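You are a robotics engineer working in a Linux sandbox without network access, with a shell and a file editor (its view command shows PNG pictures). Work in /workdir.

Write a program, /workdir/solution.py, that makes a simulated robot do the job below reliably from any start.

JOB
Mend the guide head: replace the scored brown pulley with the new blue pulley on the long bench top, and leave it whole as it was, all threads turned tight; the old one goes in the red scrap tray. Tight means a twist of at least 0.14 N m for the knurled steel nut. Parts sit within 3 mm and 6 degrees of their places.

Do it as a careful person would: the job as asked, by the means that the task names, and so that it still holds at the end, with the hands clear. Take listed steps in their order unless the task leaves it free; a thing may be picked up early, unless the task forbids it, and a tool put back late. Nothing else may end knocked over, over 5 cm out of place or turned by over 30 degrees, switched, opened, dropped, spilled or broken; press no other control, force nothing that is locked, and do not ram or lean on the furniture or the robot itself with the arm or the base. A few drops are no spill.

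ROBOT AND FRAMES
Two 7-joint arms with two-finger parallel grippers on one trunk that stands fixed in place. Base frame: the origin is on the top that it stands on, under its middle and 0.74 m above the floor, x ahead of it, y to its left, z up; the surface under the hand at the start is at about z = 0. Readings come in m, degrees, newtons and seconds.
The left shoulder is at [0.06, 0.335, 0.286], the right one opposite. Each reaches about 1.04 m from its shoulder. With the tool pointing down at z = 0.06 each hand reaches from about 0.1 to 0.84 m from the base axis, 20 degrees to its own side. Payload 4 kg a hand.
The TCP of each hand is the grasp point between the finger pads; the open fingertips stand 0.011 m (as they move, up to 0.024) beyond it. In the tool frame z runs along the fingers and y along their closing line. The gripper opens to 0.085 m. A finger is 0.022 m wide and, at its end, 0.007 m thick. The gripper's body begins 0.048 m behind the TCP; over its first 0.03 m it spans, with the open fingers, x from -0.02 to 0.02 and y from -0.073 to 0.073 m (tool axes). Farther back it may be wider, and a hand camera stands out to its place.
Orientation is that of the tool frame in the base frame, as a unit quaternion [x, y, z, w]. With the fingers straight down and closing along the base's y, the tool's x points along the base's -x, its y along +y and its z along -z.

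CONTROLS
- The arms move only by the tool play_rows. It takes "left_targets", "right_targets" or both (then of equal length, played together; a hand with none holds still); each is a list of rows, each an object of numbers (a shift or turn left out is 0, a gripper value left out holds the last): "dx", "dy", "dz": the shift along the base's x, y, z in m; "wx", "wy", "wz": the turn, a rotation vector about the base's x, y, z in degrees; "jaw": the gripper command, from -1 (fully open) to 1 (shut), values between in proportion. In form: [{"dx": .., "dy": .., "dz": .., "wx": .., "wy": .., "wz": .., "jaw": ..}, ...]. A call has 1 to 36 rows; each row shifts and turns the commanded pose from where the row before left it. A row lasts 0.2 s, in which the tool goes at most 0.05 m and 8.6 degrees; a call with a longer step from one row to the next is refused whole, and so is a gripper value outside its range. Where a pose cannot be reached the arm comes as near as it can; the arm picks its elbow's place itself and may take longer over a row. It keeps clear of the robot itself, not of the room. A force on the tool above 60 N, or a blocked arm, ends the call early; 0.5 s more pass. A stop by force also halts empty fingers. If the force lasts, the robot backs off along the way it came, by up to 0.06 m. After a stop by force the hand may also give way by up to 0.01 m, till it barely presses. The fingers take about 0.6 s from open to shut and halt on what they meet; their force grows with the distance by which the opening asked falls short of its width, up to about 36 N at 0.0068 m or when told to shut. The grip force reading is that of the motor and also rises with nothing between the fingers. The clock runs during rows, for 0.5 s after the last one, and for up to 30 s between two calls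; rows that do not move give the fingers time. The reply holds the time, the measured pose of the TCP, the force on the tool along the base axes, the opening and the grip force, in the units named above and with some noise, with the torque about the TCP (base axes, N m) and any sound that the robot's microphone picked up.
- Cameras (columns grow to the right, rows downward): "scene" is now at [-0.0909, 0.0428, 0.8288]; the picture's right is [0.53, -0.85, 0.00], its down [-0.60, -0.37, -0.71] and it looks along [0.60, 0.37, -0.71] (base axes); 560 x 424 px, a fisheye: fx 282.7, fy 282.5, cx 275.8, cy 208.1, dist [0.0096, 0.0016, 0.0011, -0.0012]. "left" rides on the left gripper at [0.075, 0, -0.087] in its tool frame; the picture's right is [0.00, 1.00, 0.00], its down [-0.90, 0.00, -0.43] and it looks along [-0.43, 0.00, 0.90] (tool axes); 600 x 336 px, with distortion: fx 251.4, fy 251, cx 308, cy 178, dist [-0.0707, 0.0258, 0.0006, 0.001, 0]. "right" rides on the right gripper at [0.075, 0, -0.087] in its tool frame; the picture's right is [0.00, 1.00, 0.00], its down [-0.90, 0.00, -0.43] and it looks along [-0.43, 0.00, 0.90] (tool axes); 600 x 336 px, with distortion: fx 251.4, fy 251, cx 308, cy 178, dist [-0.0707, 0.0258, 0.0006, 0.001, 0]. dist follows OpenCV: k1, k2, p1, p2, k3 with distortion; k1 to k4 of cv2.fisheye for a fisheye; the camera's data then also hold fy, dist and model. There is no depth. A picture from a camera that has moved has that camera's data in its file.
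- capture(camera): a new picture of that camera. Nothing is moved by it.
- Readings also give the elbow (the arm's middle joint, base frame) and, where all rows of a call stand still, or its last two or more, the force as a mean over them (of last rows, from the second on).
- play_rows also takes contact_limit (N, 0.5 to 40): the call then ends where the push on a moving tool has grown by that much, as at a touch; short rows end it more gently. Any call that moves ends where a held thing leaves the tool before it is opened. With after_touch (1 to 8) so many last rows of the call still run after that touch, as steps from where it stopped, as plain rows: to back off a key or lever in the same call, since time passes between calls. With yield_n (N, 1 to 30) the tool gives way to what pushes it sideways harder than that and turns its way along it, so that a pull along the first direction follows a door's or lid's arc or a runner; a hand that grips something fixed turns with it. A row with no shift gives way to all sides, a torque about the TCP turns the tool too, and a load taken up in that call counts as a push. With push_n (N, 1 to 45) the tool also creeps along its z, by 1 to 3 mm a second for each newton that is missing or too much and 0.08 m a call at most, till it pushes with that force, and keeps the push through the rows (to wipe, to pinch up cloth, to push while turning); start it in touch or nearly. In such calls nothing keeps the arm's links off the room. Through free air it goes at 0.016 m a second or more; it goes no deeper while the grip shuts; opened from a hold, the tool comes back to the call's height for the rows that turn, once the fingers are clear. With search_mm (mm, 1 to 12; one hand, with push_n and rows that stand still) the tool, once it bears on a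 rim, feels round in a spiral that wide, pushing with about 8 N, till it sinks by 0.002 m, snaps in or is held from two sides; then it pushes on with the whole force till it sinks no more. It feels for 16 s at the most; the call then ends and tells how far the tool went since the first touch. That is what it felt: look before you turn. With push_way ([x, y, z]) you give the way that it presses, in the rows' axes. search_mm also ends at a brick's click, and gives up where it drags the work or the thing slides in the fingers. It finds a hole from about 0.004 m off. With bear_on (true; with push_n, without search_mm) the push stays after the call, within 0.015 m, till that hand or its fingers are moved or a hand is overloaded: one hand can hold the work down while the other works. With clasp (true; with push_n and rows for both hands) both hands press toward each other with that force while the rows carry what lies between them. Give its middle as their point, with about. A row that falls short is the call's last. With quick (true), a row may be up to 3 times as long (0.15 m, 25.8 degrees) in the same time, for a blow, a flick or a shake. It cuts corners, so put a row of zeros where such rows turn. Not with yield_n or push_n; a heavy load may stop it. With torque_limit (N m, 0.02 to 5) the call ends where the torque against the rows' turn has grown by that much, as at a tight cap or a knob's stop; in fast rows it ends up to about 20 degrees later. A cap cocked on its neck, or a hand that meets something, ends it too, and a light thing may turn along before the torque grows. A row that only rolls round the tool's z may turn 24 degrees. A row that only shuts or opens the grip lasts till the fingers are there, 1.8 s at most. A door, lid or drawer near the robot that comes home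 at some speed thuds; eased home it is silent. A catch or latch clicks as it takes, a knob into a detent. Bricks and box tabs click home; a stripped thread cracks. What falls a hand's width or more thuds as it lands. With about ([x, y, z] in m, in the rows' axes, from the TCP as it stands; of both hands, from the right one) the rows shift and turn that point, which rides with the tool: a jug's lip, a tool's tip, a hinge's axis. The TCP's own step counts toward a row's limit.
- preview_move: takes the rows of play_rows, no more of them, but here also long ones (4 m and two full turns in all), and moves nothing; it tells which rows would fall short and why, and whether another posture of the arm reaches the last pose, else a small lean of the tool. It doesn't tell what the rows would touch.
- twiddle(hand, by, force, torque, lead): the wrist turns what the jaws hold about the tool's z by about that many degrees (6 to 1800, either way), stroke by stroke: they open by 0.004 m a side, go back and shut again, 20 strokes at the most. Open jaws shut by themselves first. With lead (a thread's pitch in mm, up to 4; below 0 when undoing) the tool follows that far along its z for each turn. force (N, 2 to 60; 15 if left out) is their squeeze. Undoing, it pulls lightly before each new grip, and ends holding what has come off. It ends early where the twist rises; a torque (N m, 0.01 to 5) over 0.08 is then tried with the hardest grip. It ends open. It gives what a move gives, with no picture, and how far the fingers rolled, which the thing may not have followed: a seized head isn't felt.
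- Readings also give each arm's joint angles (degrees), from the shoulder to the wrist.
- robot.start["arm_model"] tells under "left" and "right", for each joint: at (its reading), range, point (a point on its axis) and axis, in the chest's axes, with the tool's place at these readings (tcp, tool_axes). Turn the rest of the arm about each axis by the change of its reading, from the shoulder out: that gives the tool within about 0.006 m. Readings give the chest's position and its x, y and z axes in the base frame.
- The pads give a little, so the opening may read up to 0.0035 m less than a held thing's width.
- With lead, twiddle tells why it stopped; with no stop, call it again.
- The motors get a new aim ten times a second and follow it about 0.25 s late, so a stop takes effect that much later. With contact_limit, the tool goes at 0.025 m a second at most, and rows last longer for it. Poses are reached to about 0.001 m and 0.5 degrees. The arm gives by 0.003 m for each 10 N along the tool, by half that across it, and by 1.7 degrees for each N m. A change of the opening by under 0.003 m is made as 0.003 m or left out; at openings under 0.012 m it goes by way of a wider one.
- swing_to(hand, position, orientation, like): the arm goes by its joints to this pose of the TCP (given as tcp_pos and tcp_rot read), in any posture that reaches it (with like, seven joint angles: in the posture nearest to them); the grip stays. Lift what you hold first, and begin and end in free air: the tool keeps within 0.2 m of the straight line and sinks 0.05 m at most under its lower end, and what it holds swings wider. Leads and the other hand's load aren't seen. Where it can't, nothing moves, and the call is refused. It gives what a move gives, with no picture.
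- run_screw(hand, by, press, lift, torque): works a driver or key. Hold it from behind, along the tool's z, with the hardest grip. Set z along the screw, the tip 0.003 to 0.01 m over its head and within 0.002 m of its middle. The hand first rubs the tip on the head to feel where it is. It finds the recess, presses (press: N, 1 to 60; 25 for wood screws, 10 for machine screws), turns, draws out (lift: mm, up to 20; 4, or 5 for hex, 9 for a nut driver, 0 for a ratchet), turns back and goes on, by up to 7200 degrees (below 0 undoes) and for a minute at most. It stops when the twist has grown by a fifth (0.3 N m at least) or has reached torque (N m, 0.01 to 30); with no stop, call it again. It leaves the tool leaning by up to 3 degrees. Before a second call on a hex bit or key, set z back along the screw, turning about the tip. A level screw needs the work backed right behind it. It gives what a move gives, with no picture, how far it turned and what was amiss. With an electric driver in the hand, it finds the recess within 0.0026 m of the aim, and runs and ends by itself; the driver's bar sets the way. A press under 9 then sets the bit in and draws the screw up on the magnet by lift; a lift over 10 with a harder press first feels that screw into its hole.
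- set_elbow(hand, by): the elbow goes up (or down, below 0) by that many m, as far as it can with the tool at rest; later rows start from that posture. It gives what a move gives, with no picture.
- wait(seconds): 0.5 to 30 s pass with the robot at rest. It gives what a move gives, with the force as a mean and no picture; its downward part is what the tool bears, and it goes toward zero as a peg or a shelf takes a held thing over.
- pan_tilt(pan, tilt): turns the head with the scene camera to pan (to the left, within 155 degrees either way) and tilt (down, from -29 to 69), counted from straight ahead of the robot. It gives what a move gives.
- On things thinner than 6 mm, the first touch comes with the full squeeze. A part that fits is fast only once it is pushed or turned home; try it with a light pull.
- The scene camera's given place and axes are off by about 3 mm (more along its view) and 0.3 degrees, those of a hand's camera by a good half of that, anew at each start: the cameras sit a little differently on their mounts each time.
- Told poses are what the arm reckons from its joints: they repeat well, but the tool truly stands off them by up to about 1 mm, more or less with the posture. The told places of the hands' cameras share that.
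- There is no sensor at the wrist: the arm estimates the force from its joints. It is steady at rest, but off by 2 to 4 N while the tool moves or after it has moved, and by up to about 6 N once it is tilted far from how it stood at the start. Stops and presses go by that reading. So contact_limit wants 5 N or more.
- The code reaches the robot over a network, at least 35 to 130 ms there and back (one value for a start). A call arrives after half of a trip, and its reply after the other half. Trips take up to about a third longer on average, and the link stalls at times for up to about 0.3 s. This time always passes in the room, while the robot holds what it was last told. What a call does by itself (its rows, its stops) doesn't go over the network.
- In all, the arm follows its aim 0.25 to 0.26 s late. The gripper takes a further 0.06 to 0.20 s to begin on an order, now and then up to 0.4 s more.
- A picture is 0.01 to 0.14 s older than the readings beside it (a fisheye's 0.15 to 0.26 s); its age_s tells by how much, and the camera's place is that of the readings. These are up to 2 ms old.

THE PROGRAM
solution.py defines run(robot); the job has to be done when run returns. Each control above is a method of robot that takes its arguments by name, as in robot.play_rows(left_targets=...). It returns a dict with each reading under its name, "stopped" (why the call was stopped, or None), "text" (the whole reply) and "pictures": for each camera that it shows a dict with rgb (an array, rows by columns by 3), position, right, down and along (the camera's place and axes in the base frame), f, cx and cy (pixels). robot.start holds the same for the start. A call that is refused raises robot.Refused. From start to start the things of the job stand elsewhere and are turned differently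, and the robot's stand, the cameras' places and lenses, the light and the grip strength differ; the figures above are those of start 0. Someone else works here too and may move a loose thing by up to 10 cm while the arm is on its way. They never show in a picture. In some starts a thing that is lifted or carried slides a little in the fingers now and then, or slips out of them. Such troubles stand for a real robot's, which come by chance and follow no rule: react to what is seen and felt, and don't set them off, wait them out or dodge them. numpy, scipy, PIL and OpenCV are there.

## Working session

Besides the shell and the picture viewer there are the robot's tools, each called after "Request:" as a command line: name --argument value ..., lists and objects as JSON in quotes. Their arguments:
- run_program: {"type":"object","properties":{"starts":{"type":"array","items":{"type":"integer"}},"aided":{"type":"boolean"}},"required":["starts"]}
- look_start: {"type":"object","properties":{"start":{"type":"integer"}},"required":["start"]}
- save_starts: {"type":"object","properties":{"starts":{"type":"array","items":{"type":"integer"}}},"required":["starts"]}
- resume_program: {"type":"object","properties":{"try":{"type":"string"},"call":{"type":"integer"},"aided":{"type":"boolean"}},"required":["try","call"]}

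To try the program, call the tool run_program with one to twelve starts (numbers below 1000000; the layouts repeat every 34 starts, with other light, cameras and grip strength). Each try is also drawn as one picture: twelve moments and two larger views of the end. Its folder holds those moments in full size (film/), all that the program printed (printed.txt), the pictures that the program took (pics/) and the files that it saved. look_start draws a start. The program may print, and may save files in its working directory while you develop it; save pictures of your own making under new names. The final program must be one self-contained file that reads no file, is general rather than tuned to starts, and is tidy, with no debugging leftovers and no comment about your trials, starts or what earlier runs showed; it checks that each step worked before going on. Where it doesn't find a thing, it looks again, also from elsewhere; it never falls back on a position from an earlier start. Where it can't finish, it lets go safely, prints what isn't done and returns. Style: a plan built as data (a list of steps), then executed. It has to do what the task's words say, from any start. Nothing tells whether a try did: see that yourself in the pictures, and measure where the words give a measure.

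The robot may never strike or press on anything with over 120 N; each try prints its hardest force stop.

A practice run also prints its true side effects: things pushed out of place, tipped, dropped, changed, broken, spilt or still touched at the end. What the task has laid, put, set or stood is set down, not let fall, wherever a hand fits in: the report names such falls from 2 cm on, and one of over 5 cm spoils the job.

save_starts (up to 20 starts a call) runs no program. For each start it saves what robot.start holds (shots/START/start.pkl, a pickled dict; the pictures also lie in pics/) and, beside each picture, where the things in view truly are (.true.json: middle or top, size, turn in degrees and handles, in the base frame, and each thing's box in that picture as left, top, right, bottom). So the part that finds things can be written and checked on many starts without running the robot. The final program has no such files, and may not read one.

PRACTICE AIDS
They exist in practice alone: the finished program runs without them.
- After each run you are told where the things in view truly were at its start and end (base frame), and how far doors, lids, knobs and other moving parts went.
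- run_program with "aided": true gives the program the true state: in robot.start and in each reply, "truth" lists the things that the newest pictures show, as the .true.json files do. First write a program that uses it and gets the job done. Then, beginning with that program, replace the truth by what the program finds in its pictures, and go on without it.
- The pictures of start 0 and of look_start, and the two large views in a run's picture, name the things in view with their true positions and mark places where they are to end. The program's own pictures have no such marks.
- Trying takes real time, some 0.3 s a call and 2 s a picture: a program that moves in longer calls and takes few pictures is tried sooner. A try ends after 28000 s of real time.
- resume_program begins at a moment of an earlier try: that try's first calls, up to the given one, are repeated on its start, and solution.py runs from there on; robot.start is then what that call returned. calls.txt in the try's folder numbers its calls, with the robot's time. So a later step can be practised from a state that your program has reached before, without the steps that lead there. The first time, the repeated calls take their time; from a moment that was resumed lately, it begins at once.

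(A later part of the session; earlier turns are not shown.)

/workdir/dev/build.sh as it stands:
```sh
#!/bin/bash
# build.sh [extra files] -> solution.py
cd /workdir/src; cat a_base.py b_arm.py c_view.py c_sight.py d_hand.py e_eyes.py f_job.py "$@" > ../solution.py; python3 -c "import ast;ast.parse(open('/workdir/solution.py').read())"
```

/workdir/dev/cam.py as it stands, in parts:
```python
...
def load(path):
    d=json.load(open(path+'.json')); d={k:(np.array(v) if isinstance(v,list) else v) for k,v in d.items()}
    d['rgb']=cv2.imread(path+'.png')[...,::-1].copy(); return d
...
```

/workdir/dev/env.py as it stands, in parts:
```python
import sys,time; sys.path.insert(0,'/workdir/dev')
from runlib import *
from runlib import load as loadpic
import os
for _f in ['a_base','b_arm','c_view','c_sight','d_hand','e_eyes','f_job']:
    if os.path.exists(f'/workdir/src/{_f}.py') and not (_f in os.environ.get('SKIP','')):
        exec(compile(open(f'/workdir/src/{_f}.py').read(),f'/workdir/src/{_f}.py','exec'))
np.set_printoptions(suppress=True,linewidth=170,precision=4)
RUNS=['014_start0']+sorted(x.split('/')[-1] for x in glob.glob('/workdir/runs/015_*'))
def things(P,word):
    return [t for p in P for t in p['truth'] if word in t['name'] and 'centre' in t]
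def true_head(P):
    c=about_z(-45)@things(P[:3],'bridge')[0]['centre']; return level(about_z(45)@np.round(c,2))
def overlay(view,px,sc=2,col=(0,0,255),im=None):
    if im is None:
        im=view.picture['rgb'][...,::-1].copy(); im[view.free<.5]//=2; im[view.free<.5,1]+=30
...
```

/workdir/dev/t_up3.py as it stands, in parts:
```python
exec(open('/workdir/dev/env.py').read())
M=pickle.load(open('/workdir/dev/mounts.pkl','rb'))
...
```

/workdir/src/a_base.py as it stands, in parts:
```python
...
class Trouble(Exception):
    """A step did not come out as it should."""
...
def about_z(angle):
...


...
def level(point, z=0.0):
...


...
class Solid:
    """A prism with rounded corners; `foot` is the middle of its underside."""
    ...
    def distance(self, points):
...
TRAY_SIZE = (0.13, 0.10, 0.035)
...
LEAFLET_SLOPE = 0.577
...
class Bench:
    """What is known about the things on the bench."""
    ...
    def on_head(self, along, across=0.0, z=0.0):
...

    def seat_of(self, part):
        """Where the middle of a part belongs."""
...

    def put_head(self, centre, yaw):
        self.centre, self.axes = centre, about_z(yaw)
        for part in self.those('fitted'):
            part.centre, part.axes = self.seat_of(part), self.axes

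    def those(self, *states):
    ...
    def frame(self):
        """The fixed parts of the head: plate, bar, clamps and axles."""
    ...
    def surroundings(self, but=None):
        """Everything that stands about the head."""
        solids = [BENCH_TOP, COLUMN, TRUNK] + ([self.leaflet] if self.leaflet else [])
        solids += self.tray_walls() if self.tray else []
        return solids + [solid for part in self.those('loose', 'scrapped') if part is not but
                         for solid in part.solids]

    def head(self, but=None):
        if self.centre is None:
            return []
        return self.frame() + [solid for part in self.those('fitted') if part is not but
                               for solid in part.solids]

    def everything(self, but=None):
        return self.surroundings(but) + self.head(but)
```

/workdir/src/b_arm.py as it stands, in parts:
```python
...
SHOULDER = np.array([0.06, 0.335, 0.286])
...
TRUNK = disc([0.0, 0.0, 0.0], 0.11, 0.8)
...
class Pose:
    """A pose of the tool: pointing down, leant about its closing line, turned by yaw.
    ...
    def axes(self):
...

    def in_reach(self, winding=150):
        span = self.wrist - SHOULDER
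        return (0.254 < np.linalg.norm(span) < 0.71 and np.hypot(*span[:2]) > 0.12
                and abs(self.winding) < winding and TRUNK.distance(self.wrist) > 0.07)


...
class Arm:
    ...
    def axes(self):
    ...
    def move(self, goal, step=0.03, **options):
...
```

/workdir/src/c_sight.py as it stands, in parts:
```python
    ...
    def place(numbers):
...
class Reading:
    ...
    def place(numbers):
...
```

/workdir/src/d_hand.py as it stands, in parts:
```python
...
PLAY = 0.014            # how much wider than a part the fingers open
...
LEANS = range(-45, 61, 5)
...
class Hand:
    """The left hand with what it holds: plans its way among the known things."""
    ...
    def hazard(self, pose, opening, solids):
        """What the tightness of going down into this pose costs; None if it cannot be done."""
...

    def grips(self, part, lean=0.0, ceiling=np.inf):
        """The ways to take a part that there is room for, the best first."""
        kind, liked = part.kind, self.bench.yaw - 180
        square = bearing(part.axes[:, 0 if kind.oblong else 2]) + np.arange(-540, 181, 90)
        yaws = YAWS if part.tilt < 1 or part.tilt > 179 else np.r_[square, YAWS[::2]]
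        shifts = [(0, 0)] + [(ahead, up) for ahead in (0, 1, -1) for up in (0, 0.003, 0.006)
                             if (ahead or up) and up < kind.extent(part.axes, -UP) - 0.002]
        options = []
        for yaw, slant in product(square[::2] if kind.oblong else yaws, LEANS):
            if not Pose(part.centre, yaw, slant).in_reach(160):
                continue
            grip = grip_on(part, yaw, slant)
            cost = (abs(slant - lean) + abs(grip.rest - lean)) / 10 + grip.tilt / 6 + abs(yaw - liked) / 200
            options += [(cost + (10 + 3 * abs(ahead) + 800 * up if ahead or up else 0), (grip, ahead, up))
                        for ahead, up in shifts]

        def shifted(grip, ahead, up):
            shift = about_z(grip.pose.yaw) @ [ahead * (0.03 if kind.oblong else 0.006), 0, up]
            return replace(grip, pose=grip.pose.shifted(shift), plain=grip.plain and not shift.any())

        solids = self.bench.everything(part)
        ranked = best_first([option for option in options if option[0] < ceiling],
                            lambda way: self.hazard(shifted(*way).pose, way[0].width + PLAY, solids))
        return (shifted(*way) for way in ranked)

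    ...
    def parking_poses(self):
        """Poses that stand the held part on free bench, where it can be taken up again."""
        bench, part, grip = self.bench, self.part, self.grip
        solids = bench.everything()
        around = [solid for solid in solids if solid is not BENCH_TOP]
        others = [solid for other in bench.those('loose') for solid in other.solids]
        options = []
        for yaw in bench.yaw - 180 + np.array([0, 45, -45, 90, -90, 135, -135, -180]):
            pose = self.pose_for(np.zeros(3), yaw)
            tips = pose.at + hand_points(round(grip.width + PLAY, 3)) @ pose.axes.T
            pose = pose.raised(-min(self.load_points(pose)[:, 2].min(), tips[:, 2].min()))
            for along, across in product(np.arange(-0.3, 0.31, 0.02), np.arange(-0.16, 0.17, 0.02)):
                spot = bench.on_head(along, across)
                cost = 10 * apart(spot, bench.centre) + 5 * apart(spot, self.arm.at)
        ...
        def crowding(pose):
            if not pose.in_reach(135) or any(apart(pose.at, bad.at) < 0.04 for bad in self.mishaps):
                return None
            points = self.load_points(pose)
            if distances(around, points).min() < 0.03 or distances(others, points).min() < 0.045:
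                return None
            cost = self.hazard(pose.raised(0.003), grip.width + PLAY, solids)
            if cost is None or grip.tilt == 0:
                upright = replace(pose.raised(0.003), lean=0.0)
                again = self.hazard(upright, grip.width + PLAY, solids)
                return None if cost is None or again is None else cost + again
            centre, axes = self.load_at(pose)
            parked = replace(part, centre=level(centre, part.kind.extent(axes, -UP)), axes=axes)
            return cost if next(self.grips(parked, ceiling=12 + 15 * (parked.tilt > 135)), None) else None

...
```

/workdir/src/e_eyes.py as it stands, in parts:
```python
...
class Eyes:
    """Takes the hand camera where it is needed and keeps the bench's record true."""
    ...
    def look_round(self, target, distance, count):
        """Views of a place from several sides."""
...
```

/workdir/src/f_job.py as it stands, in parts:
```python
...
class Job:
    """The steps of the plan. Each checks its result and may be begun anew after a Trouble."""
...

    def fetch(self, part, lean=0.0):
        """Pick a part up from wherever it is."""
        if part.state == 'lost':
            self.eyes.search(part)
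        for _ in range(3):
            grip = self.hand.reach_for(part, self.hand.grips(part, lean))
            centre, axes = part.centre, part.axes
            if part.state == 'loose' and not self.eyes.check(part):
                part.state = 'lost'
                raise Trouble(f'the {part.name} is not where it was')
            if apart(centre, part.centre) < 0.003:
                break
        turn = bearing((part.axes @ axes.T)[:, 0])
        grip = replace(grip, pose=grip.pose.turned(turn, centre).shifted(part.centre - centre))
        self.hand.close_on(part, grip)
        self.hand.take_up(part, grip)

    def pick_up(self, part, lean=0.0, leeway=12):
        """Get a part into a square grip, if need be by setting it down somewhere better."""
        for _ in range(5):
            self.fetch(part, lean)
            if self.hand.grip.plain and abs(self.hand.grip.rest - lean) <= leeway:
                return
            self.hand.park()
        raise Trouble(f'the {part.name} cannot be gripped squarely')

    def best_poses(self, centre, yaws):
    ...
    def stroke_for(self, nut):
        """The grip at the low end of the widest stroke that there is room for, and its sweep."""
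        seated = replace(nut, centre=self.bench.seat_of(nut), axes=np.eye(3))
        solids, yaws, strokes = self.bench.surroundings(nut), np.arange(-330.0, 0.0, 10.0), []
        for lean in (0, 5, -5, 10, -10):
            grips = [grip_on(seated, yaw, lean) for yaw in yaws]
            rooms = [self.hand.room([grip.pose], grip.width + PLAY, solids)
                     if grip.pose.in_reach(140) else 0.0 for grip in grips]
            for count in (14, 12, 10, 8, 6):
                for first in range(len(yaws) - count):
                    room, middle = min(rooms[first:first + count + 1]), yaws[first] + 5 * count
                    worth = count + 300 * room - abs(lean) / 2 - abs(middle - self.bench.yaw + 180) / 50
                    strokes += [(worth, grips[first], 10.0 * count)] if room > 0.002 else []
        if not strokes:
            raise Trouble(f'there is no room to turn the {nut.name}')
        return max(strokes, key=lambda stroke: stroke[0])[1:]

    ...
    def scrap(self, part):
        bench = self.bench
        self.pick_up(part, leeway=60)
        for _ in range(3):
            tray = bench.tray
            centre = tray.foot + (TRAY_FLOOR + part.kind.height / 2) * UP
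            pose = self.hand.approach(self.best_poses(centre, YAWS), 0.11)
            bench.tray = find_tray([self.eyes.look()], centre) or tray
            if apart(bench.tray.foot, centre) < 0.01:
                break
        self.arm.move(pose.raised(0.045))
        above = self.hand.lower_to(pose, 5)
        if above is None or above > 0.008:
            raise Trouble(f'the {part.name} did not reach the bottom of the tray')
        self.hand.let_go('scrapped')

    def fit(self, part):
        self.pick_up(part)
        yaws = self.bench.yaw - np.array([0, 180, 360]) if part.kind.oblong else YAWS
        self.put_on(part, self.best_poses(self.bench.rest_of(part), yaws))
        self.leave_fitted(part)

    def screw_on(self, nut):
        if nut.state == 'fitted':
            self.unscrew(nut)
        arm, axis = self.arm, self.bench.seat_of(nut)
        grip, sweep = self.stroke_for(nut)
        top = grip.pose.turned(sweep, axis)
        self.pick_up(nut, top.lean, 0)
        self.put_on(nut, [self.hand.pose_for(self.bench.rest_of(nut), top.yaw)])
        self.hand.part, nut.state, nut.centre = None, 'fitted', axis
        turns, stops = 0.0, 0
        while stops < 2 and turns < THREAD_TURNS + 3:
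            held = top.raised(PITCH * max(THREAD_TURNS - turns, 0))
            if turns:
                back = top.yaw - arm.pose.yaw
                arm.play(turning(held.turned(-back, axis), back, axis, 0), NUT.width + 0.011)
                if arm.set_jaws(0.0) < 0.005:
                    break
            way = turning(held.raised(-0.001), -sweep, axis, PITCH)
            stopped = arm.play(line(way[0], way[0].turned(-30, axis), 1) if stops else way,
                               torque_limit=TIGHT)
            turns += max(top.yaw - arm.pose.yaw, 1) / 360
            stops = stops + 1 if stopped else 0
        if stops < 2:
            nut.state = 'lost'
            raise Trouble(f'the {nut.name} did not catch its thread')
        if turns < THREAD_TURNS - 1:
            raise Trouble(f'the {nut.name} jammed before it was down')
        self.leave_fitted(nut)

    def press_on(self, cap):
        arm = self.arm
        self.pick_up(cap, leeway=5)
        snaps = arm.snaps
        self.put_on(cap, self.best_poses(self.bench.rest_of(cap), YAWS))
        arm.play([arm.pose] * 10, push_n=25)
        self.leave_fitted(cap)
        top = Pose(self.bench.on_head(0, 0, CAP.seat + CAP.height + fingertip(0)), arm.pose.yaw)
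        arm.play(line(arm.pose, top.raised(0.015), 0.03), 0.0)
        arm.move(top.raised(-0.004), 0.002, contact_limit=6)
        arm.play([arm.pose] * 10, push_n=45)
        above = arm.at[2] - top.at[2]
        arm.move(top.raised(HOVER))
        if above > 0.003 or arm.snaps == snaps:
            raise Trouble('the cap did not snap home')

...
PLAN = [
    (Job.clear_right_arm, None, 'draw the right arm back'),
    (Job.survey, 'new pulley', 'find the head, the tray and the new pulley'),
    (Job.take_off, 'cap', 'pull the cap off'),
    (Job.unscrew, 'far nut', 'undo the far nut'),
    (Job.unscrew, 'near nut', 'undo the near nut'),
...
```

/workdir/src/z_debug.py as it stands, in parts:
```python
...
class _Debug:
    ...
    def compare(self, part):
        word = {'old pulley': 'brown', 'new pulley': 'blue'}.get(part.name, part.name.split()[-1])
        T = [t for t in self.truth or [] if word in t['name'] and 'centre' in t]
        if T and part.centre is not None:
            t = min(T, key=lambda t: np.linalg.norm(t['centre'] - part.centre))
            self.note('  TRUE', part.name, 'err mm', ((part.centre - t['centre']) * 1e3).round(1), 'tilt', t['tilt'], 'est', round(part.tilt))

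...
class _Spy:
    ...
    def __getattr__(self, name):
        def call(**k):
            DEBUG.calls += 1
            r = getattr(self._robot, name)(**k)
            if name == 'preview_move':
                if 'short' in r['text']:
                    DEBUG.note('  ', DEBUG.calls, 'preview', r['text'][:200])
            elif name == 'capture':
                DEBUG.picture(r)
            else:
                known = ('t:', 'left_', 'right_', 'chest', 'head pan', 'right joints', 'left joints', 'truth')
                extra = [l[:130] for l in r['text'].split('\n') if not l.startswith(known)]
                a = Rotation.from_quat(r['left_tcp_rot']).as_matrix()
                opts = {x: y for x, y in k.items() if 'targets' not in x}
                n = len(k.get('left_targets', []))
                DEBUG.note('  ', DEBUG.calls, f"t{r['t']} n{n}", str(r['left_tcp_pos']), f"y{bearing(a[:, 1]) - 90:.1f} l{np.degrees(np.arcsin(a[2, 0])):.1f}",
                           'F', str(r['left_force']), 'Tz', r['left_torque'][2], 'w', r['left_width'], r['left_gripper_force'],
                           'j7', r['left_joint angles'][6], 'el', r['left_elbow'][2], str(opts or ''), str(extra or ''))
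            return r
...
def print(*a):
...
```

```bash
cd /workdir; cat > dev/fake.py <<'EOF'
exec(open('/workdir/dev/env.py').read())
class FakeArm(Arm):
    def __init__(s):
        s.pose=Pose(np.array([.377,.501,.375]),0.); s.w=.085; s.snaps=0; s.reply={'stopped':None}; s.rows=0; s.obj=None
    at=property(lambda s:s.pose.at); opening=property(lambda s:s.w)
    def read(s,n): return {'force':[0,0,0],'gripper_force':30}[n]
    def can_follow(s,p): return True
    def settle(s): pass
    def resume(s): pass
    def play(s,poses,opening=None,**o):
        if opening is not None: s.w=opening or s.obj
        last=s.pose
        for p in poses:
            d=np.linalg.norm(p.at-last.at); r=np.degrees(Rotation.from_matrix(p.axes@last.axes.T).magnitude())
            assert d<.05 and (r<8.6 or (abs(p.lean)<1 and r<24)),(d,r)
            last=p
        s.rows+=len(poses); s.pose=last
        if 'push_n' in o: s.snaps+=1
        if 'torque_limit' in o:
            s.k=getattr(s,'k',0)+abs(poses[0].yaw-poses[-1].yaw)/360
            if s.k>6: 
                s.stops=getattr(s,'stops',0)+1
                if s.stops==2: s.k=s.stops=0
                return 'torque'
def layout(n):
    T=[t for c in('scene','left','right') for t in json.load(open(f'/workdir/shots/{n}/pics/000_{c}.true.json'))['things']]
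    g=lambda w:[t for t in T if w in t['name'] and 'centre' in t]
    job=Job.__new__(Job); job.arm=FakeArm(); b=job.bench=Bench(); job.hand=h=Hand(job.arm,b); job.eyes=e=Eyes(None,h)
    b.put_head(level(g('bridge')[0]['centre']),45.)
    t=g('tray'); b.tray=Solid(level(t[0]['centre']),*TRAY_SIZE,about_z(t[0]['yaw'])) if t else Solid(b.on_head(.26),*TRAY_SIZE,b.axes)
    t=g('leaflet')[0]; ax=about_z(t['yaw']); b.leaflet=Solid(level(t['centre'])+ax@[0,.054,0],.46,.31,.268,ax,slope=LEAFLET_SLOPE)
    p=b.parts['new pulley']; t=[t for t in g('blue') if t['centre'][2]<.02]
    p.centre=level(t[0]['centre'],.009) if t else b.on_head(-.2,-.05,.009); p.state='loose'
    e.check=lambda *a:True; e.look=lambda:None
    close=h.close_on
    def close_on(part,grip): job.arm.obj=grip.width; close(part,grip)
    h.close_on=close_on
    def lower(pose,limit): job.arm.move(pose); return 0.
    h.lower_to=lower
    return job
find_tray=lambda *a:None
EOF
cat > dev/t_plan.py <<'EOF'
exec(open('/workdir/dev/fake.py').read())
for n in map(int,sys.argv[1:]):
    job=layout(n); t=time.time(); out=[]; h=job.hand
    park=h.park
    def p2(): 
        name=h.part.name; park(); q=(job.bench.parts[name].centre-job.bench.centre)@job.bench.axes; out.append(f'{name[:6]}@{q[0]:.2f},{q[1]:.2f}')
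    h.park=p2
    rf=h.reach_for
    def r2(part,g):
        g=rf(part,g)
        if g.pose.lean or not g.plain: out.append(f'[{part.name} y{g.pose.yaw:.0f} l{g.pose.lean} {g.plain}]')
        return g
    h.reach_for=r2
    try:
        nv=len(job.eyes.look_round(job.bench.parts['new pulley'].centre,.18,3)); out.append(f'views{nv}')
        for a,name,_ in PLAN[2:]: a(job,job.bench.parts[name])
    except Trouble as e: out.append(f'!!!! {a.__name__} {name} {e}')
    print(n,f'{time.time()-t:.0f}s rows{job.arm.rows}',' '.join(out),flush=True)
EOF
(python3 dev/t_plan.py $(seq 0 16) > /tmp/a.txt 2>&1 & python3 dev/t_plan.py $(seq 17 33) > /tmp/b.txt 2>&1; wait); cat /tmp/a.txt /tmp/b.txt
```

```text
0 3s rows1199 views3 cap@0.04,0.08 far nu@0.06,-0.10 near n@-0.12,-0.10 bridge@0.08,0.14 spacer@0.14,-0.08
1 3s rows1223 views3 cap@0.00,-0.08 far nu@0.04,0.10 near n@-0.08,-0.10 bridge@0.12,0.12 spacer@0.06,-0.10 [new pulley y-225 l-30 True] new pu@-0.18,-0.08
2 4s rows1261 views3 cap@0.04,0.08 far nu@0.12,0.10 near n@-0.16,-0.08 bridge@0.16,0.16 spacer@-0.02,-0.08 [new pulley y-225 l-30 True] new pu@-0.26,-0.06 [new pulley y-135 l5 True]
3 4s rows1227 views3 cap@-0.02,-0.08 far nu@0.04,0.10 near n@-0.10,-0.10 bridge@0.12,0.12 spacer@0.12,-0.08 [new pulley y-105 l-35 True] new pu@-0.18,-0.08
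4 3s rows1180 views3 cap@-0.08,-0.08 far nu@0.16,0.08 near n@-0.16,-0.08 bridge@0.18,0.16 spacer@0.00,-0.08
5 4s rows1227 views3 cap@0.00,-0.08 far nu@0.08,-0.10 near n@-0.16,-0.08 bridge@0.20,-0.04 spacer@-0.08,-0.08 [new pulley y-225 l-30 True] new pu@-0.24,-0.06 [new pulley y-135 l5 True]
6 4s rows1190 views3 cap@0.00,-0.08 far nu@0.04,0.10 near n@-0.08,-0.10 bridge@0.12,0.12 spacer@0.06,-0.10 [new pulley y-150 l-15 True] new pu@-0.18,-0.08
7 4s rows1212 views3 cap@0.00,0.08 far nu@0.02,-0.10 near n@0.08,0.10 bridge@0.14,0.14 spacer@0.10,-0.08
8 3s rows1180 views3 cap@0.00,-0.08 far nu@0.04,0.10 near n@-0.08,-0.10 bridge@0.12,0.12 spacer@-0.16,-0.08
9 5s rows1272 views3 cap@0.00,0.08 far nu@0.08,0.10 near n@0.00,0.16 bridge@0.14,0.14 spacer@-0.18,-0.06 [new pulley y-225 l-30 True] new pu@-0.26,-0.08
10 2s rows390 views3 cap@-0.04,-0.10 far nu@0.06,0.10 [near nut y-230 l-10 True] near n@-0.12,-0.10 bridge@0.12,0.14 [spacer y-135 l-5 True] spacer@0.12,-0.08 [old pulley y-135 l-5 True] !!!! fit new pulley there is no clear way for the arm
11 3s rows1170 views3 cap@0.00,-0.08 far nu@0.08,-0.10 near n@-0.08,-0.10 bridge@0.14,0.16 spacer@0.10,0.08 [new pulley y-135 l-5 True]
12 4s rows1246 views3 cap@0.04,0.08 far nu@0.12,0.10 near n@0.06,0.16 bridge@0.16,0.16 spacer@0.06,-0.08
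13 4s rows1251 views3 cap@0.00,-0.08 far nu@0.04,0.10 near n@-0.08,-0.10 bridge@0.12,0.12 spacer@0.14,-0.08 [new pulley y-210 l-25 True] new pu@-0.18,-0.08
14 3s rows1229 views3 cap@0.00,-0.08 far nu@0.04,0.10 near n@-0.08,-0.10 bridge@0.12,0.12 spacer@0.06,-0.10 [new pulley y-225 l-25 True] new pu@-0.18,-0.08
15 5s rows731 views3 cap@0.00,0.08 far nu@0.08,0.10 near n@0.00,0.16 bridge@0.14,0.14 spacer@0.02,-0.08 [new pulley y-195 l-30 True] new pu@-0.18,-0.12 [near nut y-135 l-5 True] near n@0.00,0.16 [near nut y-135 l-5 True] near n@0.00,0.16 [near nut y-135 l-5 True] near n@0.00,0.16 [near nut y-135 l-5 True] near n@0.00,0.16 [near nut y-135 l-5 True] near n@0.00,0.16 !!!! screw_on near nut the near nut cannot be gripped squarely
16 3s rows1191 views3 cap@0.04,0.08 far nu@0.10,-0.10 near n@-0.08,-0.10 bridge@0.08,0.14 spacer@-0.16,-0.08
17 3s rows1226 views3 cap@0.00,0.08 far nu@0.02,-0.10 near n@-0.06,-0.10 bridge@0.04,0.14 spacer@0.10,-0.08 [new pulley y-75 l20 True] new pu@-0.14,-0.12
18 3s rows472 views3 cap@0.04,-0.08 far nu@0.06,0.10 [near nut y-230 l-10 True] near n@-0.16,-0.12 bridge@0.12,0.14 [spacer y-135 l-5 True] spacer@0.12,-0.08 [old pulley y-135 l-5 True] [new pulley y-240 l-20 True] new pu@-0.26,-0.12 !!!! fit new pulley there is no clear way for the arm
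19 3s rows1202 views3 cap@0.04,0.08 far nu@0.06,-0.10 near n@-0.16,-0.08 bridge@0.08,0.14 spacer@0.14,-0.08
20 3s rows1214 views3 cap@0.00,-0.08 far nu@0.04,0.10 near n@-0.08,-0.10 bridge@0.12,0.12 spacer@0.06,-0.10 [new pulley y-90 l15 True] new pu@-0.18,-0.08
21 4s rows1229 views2 cap@0.00,-0.08 far nu@0.04,0.10 near n@-0.08,-0.10 bridge@0.12,0.12 spacer@0.06,-0.10 [new pulley y-240 l-35 True] new pu@-0.20,-0.06 [new pulley y-150 l-5 True]
22 3s rows1239 views3 cap@0.00,0.08 far nu@0.02,-0.10 near n@-0.06,-0.10 bridge@0.04,0.14 spacer@0.10,-0.08 [new pulley y-210 l-20 True] new pu@-0.20,-0.06 [new pulley y-135 l-5 True]
23 3s rows1194 views3 cap@0.00,-0.08 far nu@0.04,0.10 near n@-0.08,-0.10 bridge@0.12,0.12 spacer@0.06,-0.10 [new pulley y-120 l-25 True] new pu@-0.18,-0.08
24 3s rows1186 views3 cap@0.00,0.08 far nu@0.08,0.10 near n@-0.04,-0.10 bridge@-0.16,-0.08 spacer@0.02,0.14
25 4s rows1217 views3 cap@-0.04,-0.08 far nu@0.04,0.10 near n@-0.12,-0.10 bridge@0.12,0.12 spacer@-0.20,-0.08 [new pulley y-210 l-15 True] new pu@0.20,0.16
26 4s rows1183 views3 cap@-0.06,-0.08 far nu@0.14,0.10 near n@-0.14,-0.10 bridge@0.18,0.16 spacer@0.06,0.16
27 3s rows1217 views3 cap@0.00,0.08 far nu@0.02,-0.10 near n@-0.06,-0.10 bridge@0.04,0.14 spacer@0.10,-0.08 [new pulley y-165 l-15 True] new pu@-0.16,-0.10 [new pulley y-135 l-5 True]
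28 4s rows1275 views3 cap@0.04,0.08 far nu@0.12,0.10 near n@-0.16,-0.08 bridge@0.16,0.16 spacer@0.00,-0.08 [new pulley y-180 l-25 True] new pu@-0.24,-0.06 [new pulley y-135 l5 True]
29 3s rows1204 views3 cap@0.00,-0.08 far nu@0.04,0.10 near n@0.12,0.10 bridge@0.16,0.16 spacer@0.08,-0.08
30 4s rows1224 views3 cap@0.00,-0.08 far nu@0.04,0.10 near n@-0.16,-0.08 bridge@0.12,0.12 spacer@-0.08,-0.08 [new pulley y-225 l-30 True] new pu@-0.26,-0.06 [new pulley y-135 l5 True]
31 3s rows1193 views3 cap@0.04,0.08 far nu@0.06,-0.10 near n@-0.12,-0.10 bridge@0.08,0.14 spacer@0.14,-0.08
32 4s rows1257 views3 cap@0.04,0.08 far nu@0.12,0.10 near n@-0.10,-0.10 bridge@0.16,0.16 spacer@0.06,0.14 [new pulley y-105 l20 True] new pu@-0.18,-0.08
33 4s rows1232 views3 cap@0.00,0.08 far nu@0.02,-0.10 near n@-0.06,-0.10 bridge@0.04,0.14 spacer@0.10,-0.08 [new pulley y-135 l-20 True] new pu@-0.16,-0.10
```

```bash
cd /workdir; python3 - <<'EOF'
s=open('src/a_base.py').read()
s=s.replace('''        return solids + [solid for part in self.those('loose', 'scrapped') if part is not but
                         for solid in part.solids]

    def head(self, but=None):
        if self.centre is None:
            return []
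        return self.frame() + [solid for part in self.those('fitted') if part is not but
                               for solid in part.solids]

    def everything(self, but=None):
        return self.surroundings(but) + self.head(but)''','''        return solids + self.solids_of(self.those('loose', 'scrapped'), but)

    def everything(self, but=None):
        head = [] if self.centre is None else self.frame() + self.solids_of(self.those('fitted'), but)
        return self.surroundings(but) + head

    @staticmethod
    def solids_of(parts, but=None):
        return [solid for part in parts if but is None or part.name != but.name
                for solid in part.solids]''')
s=s.replace('''    def put_head(self''','''    def seated(self, part):
        """A part as it would be when fitted."""
        return replace(part, centre=self.seat_of(part), axes=self.axes)

    def put_head(self''')
open('src/a_base.py','w').write(s)
s=open('src/d_hand.py').read()
s=s.replace('''    def grips(self, part, lean=0.0, ceiling=np.inf):
        """The ways to take a part that there is room for, the best first."""''','''    def grips(self, part, leans=LEANS, ceiling=np.inf):
        """The ways to take a part that there is room for, the best first.

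        Grips that hold it upright at one of the given leans are preferred.
        """''')
s=s.replace('''            cost = (abs(slant - lean) + abs(grip.rest - lean)) / 10 + grip.tilt / 6 + abs(yaw - liked) / 200
''','''            cost = ((abs(slant) + abs(grip.rest)) / 10 + grip.tilt / 6 + abs(yaw - liked) / 200
                    + 8 * (grip.plain and slant not in leans))
''')
s=s.replace("others = [solid for other in bench.those('loose') for solid in other.solids]","others = bench.solids_of(bench.those('loose'))")
open('src/d_hand.py','w').write(s)
s=open('src/f_job.py').read()
s=s.replace("def fetch(self, part, lean=0.0):","def fetch(self, part, leans=LEANS):").replace("self.hand.grips(part, lean))","self.hand.grips(part, leans))")
s=s.replace('''    def pick_up(self, part, lean=0.0, leeway=12):
        """Get a part into a square grip, if need be by setting it down somewhere better."""
        for _ in range(5):
            self.fetch(part, lean)
            if self.hand.grip.plain and abs(self.hand.grip.rest - lean) <= leeway:
                return
            self.hand.park()
        raise Trouble(f'the {part.name} cannot be gripped squarely')
''','''    def pick_up(self, part, leans):
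        """Grip a part squarely at one of these leans, if need be by way of a better place."""
        for _ in range(5):
            self.fetch(part, leans)
            if self.hand.grip.plain and self.hand.grip.pose.lean in leans:
                return
            self.hand.park()
        raise Trouble(f'the {part.name} cannot be gripped squarely')

    def fitting_leans(self, part):
        """The slight leans at which there is room to put a part on its axle."""
        grips = self.hand.grips(self.bench.seated(part), ceiling=3.5)
        return {grip.pose.lean for grip in grips if abs(grip.pose.lean) <= 10}
''')
s=s.replace("seated = replace(nut, centre=self.bench.seat_of(nut), axes=np.eye(3))\n        solids,","seated = self.bench.seated(nut)\n        solids,")
s=s.replace("self.pick_up(part, leeway=60)","self.pick_up(part, LEANS)")
s=s.replace("        self.pick_up(part)\n","        self.pick_up(part, self.fitting_leans(part))\n")
s=s.replace("self.pick_up(nut, top.lean, 0)","self.pick_up(nut, [top.lean])")
s=s.replace("self.pick_up(cap, leeway=5)","self.pick_up(cap, [min(self.fitting_leans(cap), key=abs, default=0)])")
open('src/f_job.py','w').write(s)
EOF
(python3 dev/t_plan.py $(seq 0 16) > /tmp/a.txt 2>&1 & python3 dev/t_plan.py $(seq 17 33) > /tmp/b.txt 2>&1; wait); cat /tmp/a.txt /tmp/b.txt | grep -E '^(10|15|18) |!!!|Error|Trace'; dev/build.sh z_debug.py
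```

```text
10 3s rows1523 views3 cap@-0.04,-0.10 far nu@0.06,0.10 [near nut y-230 l-10 True] near n@-0.12,-0.10 bridge@0.12,0.14 [spacer y-135 l-5 True] spacer@0.12,-0.08 [old pulley y-135 l-5 True] [new pulley y-210 l-5 True] [spacer y-135 l-5 True] [near nut y-135 l-10 True]
15 6s rows731 views3 cap@0.00,0.08 far nu@0.08,0.10 near n@0.00,0.16 bridge@0.14,0.14 spacer@0.02,-0.08 [new pulley y-195 l-30 True] new pu@-0.18,-0.12 [near nut y-135 l-5 True] near n@0.00,0.16 [near nut y-135 l-5 True] near n@0.00,0.16 [near nut y-135 l-5 True] near n@0.00,0.16 [near nut y-135 l-5 True] near n@0.00,0.16 [near nut y-135 l-5 True] near n@0.00,0.16 !!!! screw_on near nut the near nut cannot be gripped squarely
18 5s rows1621 views3 cap@0.04,-0.08 far nu@0.06,0.10 [near nut y-230 l-10 True] near n@-0.16,-0.12 bridge@0.12,0.14 [spacer y-135 l-5 True] spacer@0.12,-0.08 [old pulley y-135 l-5 True] [new pulley y-240 l-20 True] new pu@-0.26,-0.12 [new pulley y-135 l-5 True] [spacer y-135 l-5 True] [near nut y-135 l-10 True]
```

```bash
cd /workdir; python3 - <<'EOF'
s=open('src/b_arm.py').read()
s=s.replace('''    def in_reach(self, winding=150):
        span = self.wrist - SHOULDER
        return (0.254 < np.linalg.norm(span) < 0.71 and np.hypot(*span[:2]) > 0.12
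                and abs(self.winding) < winding and TRUNK.distance(self.wrist) > 0.07)''','''    def in_reach(self, winding=150, spare=0.0):
        wrist = self.wrist
        span = wrist - SHOULDER
        return (0.254 + spare < np.linalg.norm(span) < 0.71 - spare and np.hypot(*span[:2]) > 0.12
                and abs(self.winding) < winding and np.hypot(*wrist[:2]) > 0.125 + spare)''')
open('src/b_arm.py','w').write(s)
s=open('src/d_hand.py').read()
s=s.replace("if not pose.in_reach(135) or any(","if not pose.in_reach(135, 0.01) or any(")
s=s.replace('''                again = self.hazard(upright, grip.width + PLAY, solids)
                return None if cost is None or again is None else cost + again''','''                again = self.hazard(upright, grip.width + PLAY, solids)
                return cost + again if None not in (cost, again) and upright.in_reach(135, 0.01) else None''')
open('src/d_hand.py','w').write(s)
EOF
(python3 dev/t_plan.py $(seq 0 16) > /tmp/a.txt 2>&1 & python3 dev/t_plan.py $(seq 17 33) > /tmp/b.txt 2>&1; wait); cat /tmp/a.txt /tmp/b.txt | grep -E '^(15|5|2) |!!!|Error|Trace'; dev/build.sh z_debug.py
```

```text
2 5s rows1259 views3 cap@0.04,0.08 far nu@0.12,0.10 near n@-0.16,-0.08 bridge@0.16,0.16 spacer@-0.02,-0.08 [new pulley y-225 l-30 True] new pu@-0.26,-0.08
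5 5s rows1219 views3 cap@0.00,-0.08 far nu@0.08,-0.10 near n@-0.16,-0.08 bridge@0.20,-0.04 spacer@-0.08,-0.08 [new pulley y-225 l-30 True] new pu@-0.24,-0.10
15 5s rows1268 views3 cap@0.02,0.08 far nu@0.10,0.10 near n@0.02,0.16 bridge@0.14,0.16 spacer@0.02,-0.08 [new pulley y-195 l-30 True] new pu@-0.18,-0.12
```

Request:
run_program --starts '[12]' --aided true

```text
start 12: the program ran to its end; ended at 1093 s after 634 calls; force stops 1, the hardest at 80 N; side effects: none; picture: runs/016_start12/film.png
truly, at the start (base frame, m): blue pulley middle [0.379, 0.393, 0.039], turned -135.0 degrees; brass spacer middle [0.379, 0.393, 0.054], turned -135.0 degrees; blue pulley middle [0.261, 0.085, 0.009], turned -57.0 degrees; brass spacer middle [0.332, 0.346, 0.054], turned -135.0 degrees; blue pulley middle [0.286, 0.3, 0.039], turned -135.0 degrees; brass spacer middle [0.286, 0.3, 0.054], turned -135.0 degrees; black bridge bar middle [0.332, 0.346, 0.065], turned -135.0 degrees; knurled steel nut middle [0.379, 0.393, 0.078], turned -135.0 degrees; knurled steel nut middle [0.286, 0.3, 0.078], turned -135.0 degrees; yellow axle cap middle [0.332, 0.346, 0.077], turned -135.0 degrees; scored brown pulley middle [0.332, 0.346, 0.039], turned -135.0 degrees; head scrap top [0.544, 0.502, 0.004], turned -135.0 degrees; leaflet middle [0.554, 0.247, 0.133], turned -138.0 degrees; red scrap tray middle [0.544, 0.502, 0.018], turned -135.0 degrees
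truly, at the end (base frame, m): blue pulley middle [0.379, 0.393, 0.039], turned -135.0 degrees; brass spacer middle [0.379, 0.393, 0.054], turned -135.0 degrees; blue pulley middle [0.323, 0.041, 0.009], turned -57.0 degrees; brass spacer middle [0.403, 0.304, 0.006], turned -180.0 degrees; blue pulley middle [0.286, 0.3, 0.039], turned -135.0 degrees; brass spacer middle [0.286, 0.3, 0.054], turned -135.0 degrees; black bridge bar middle [0.332, 0.573, 0.005], turned -180.0 degrees; knurled steel nut middle [0.347, 0.502, 0.009], turned -116.0 degrees; knurled steel nut middle [0.276, 0.176, 0.009], turned -126.0 degrees; yellow axle cap middle [0.304, 0.432, 0.008], turned -45.0 degrees; scored brown pulley middle [0.544, 0.504, 0.013], turned -90.0 degrees; head scrap top [0.544, 0.502, 0.004], turned -135.0 degrees
the new pulley is not where it was
the new pulley is not where it was
the fingers did not find the new pulley
the new pulley is not where it was
solution.py:700: RuntimeWarning: invalid value encountered in divide
  votes = cv2.GaussianBlur(votes, (0, 0), size / 0.009) / len(views)
the arm did not get through (stopped in row 32 (left hand): the force on the tool passed its limit at 80 N (the readings are from after the stop); the commanded pose is now the measured one)
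row 2 steps farther than a row can; nothing moved
Not done: fit the new pulley; fit the spacer; fit the bridge; tighten the near nut; tighten the far nut; press the cap home
```

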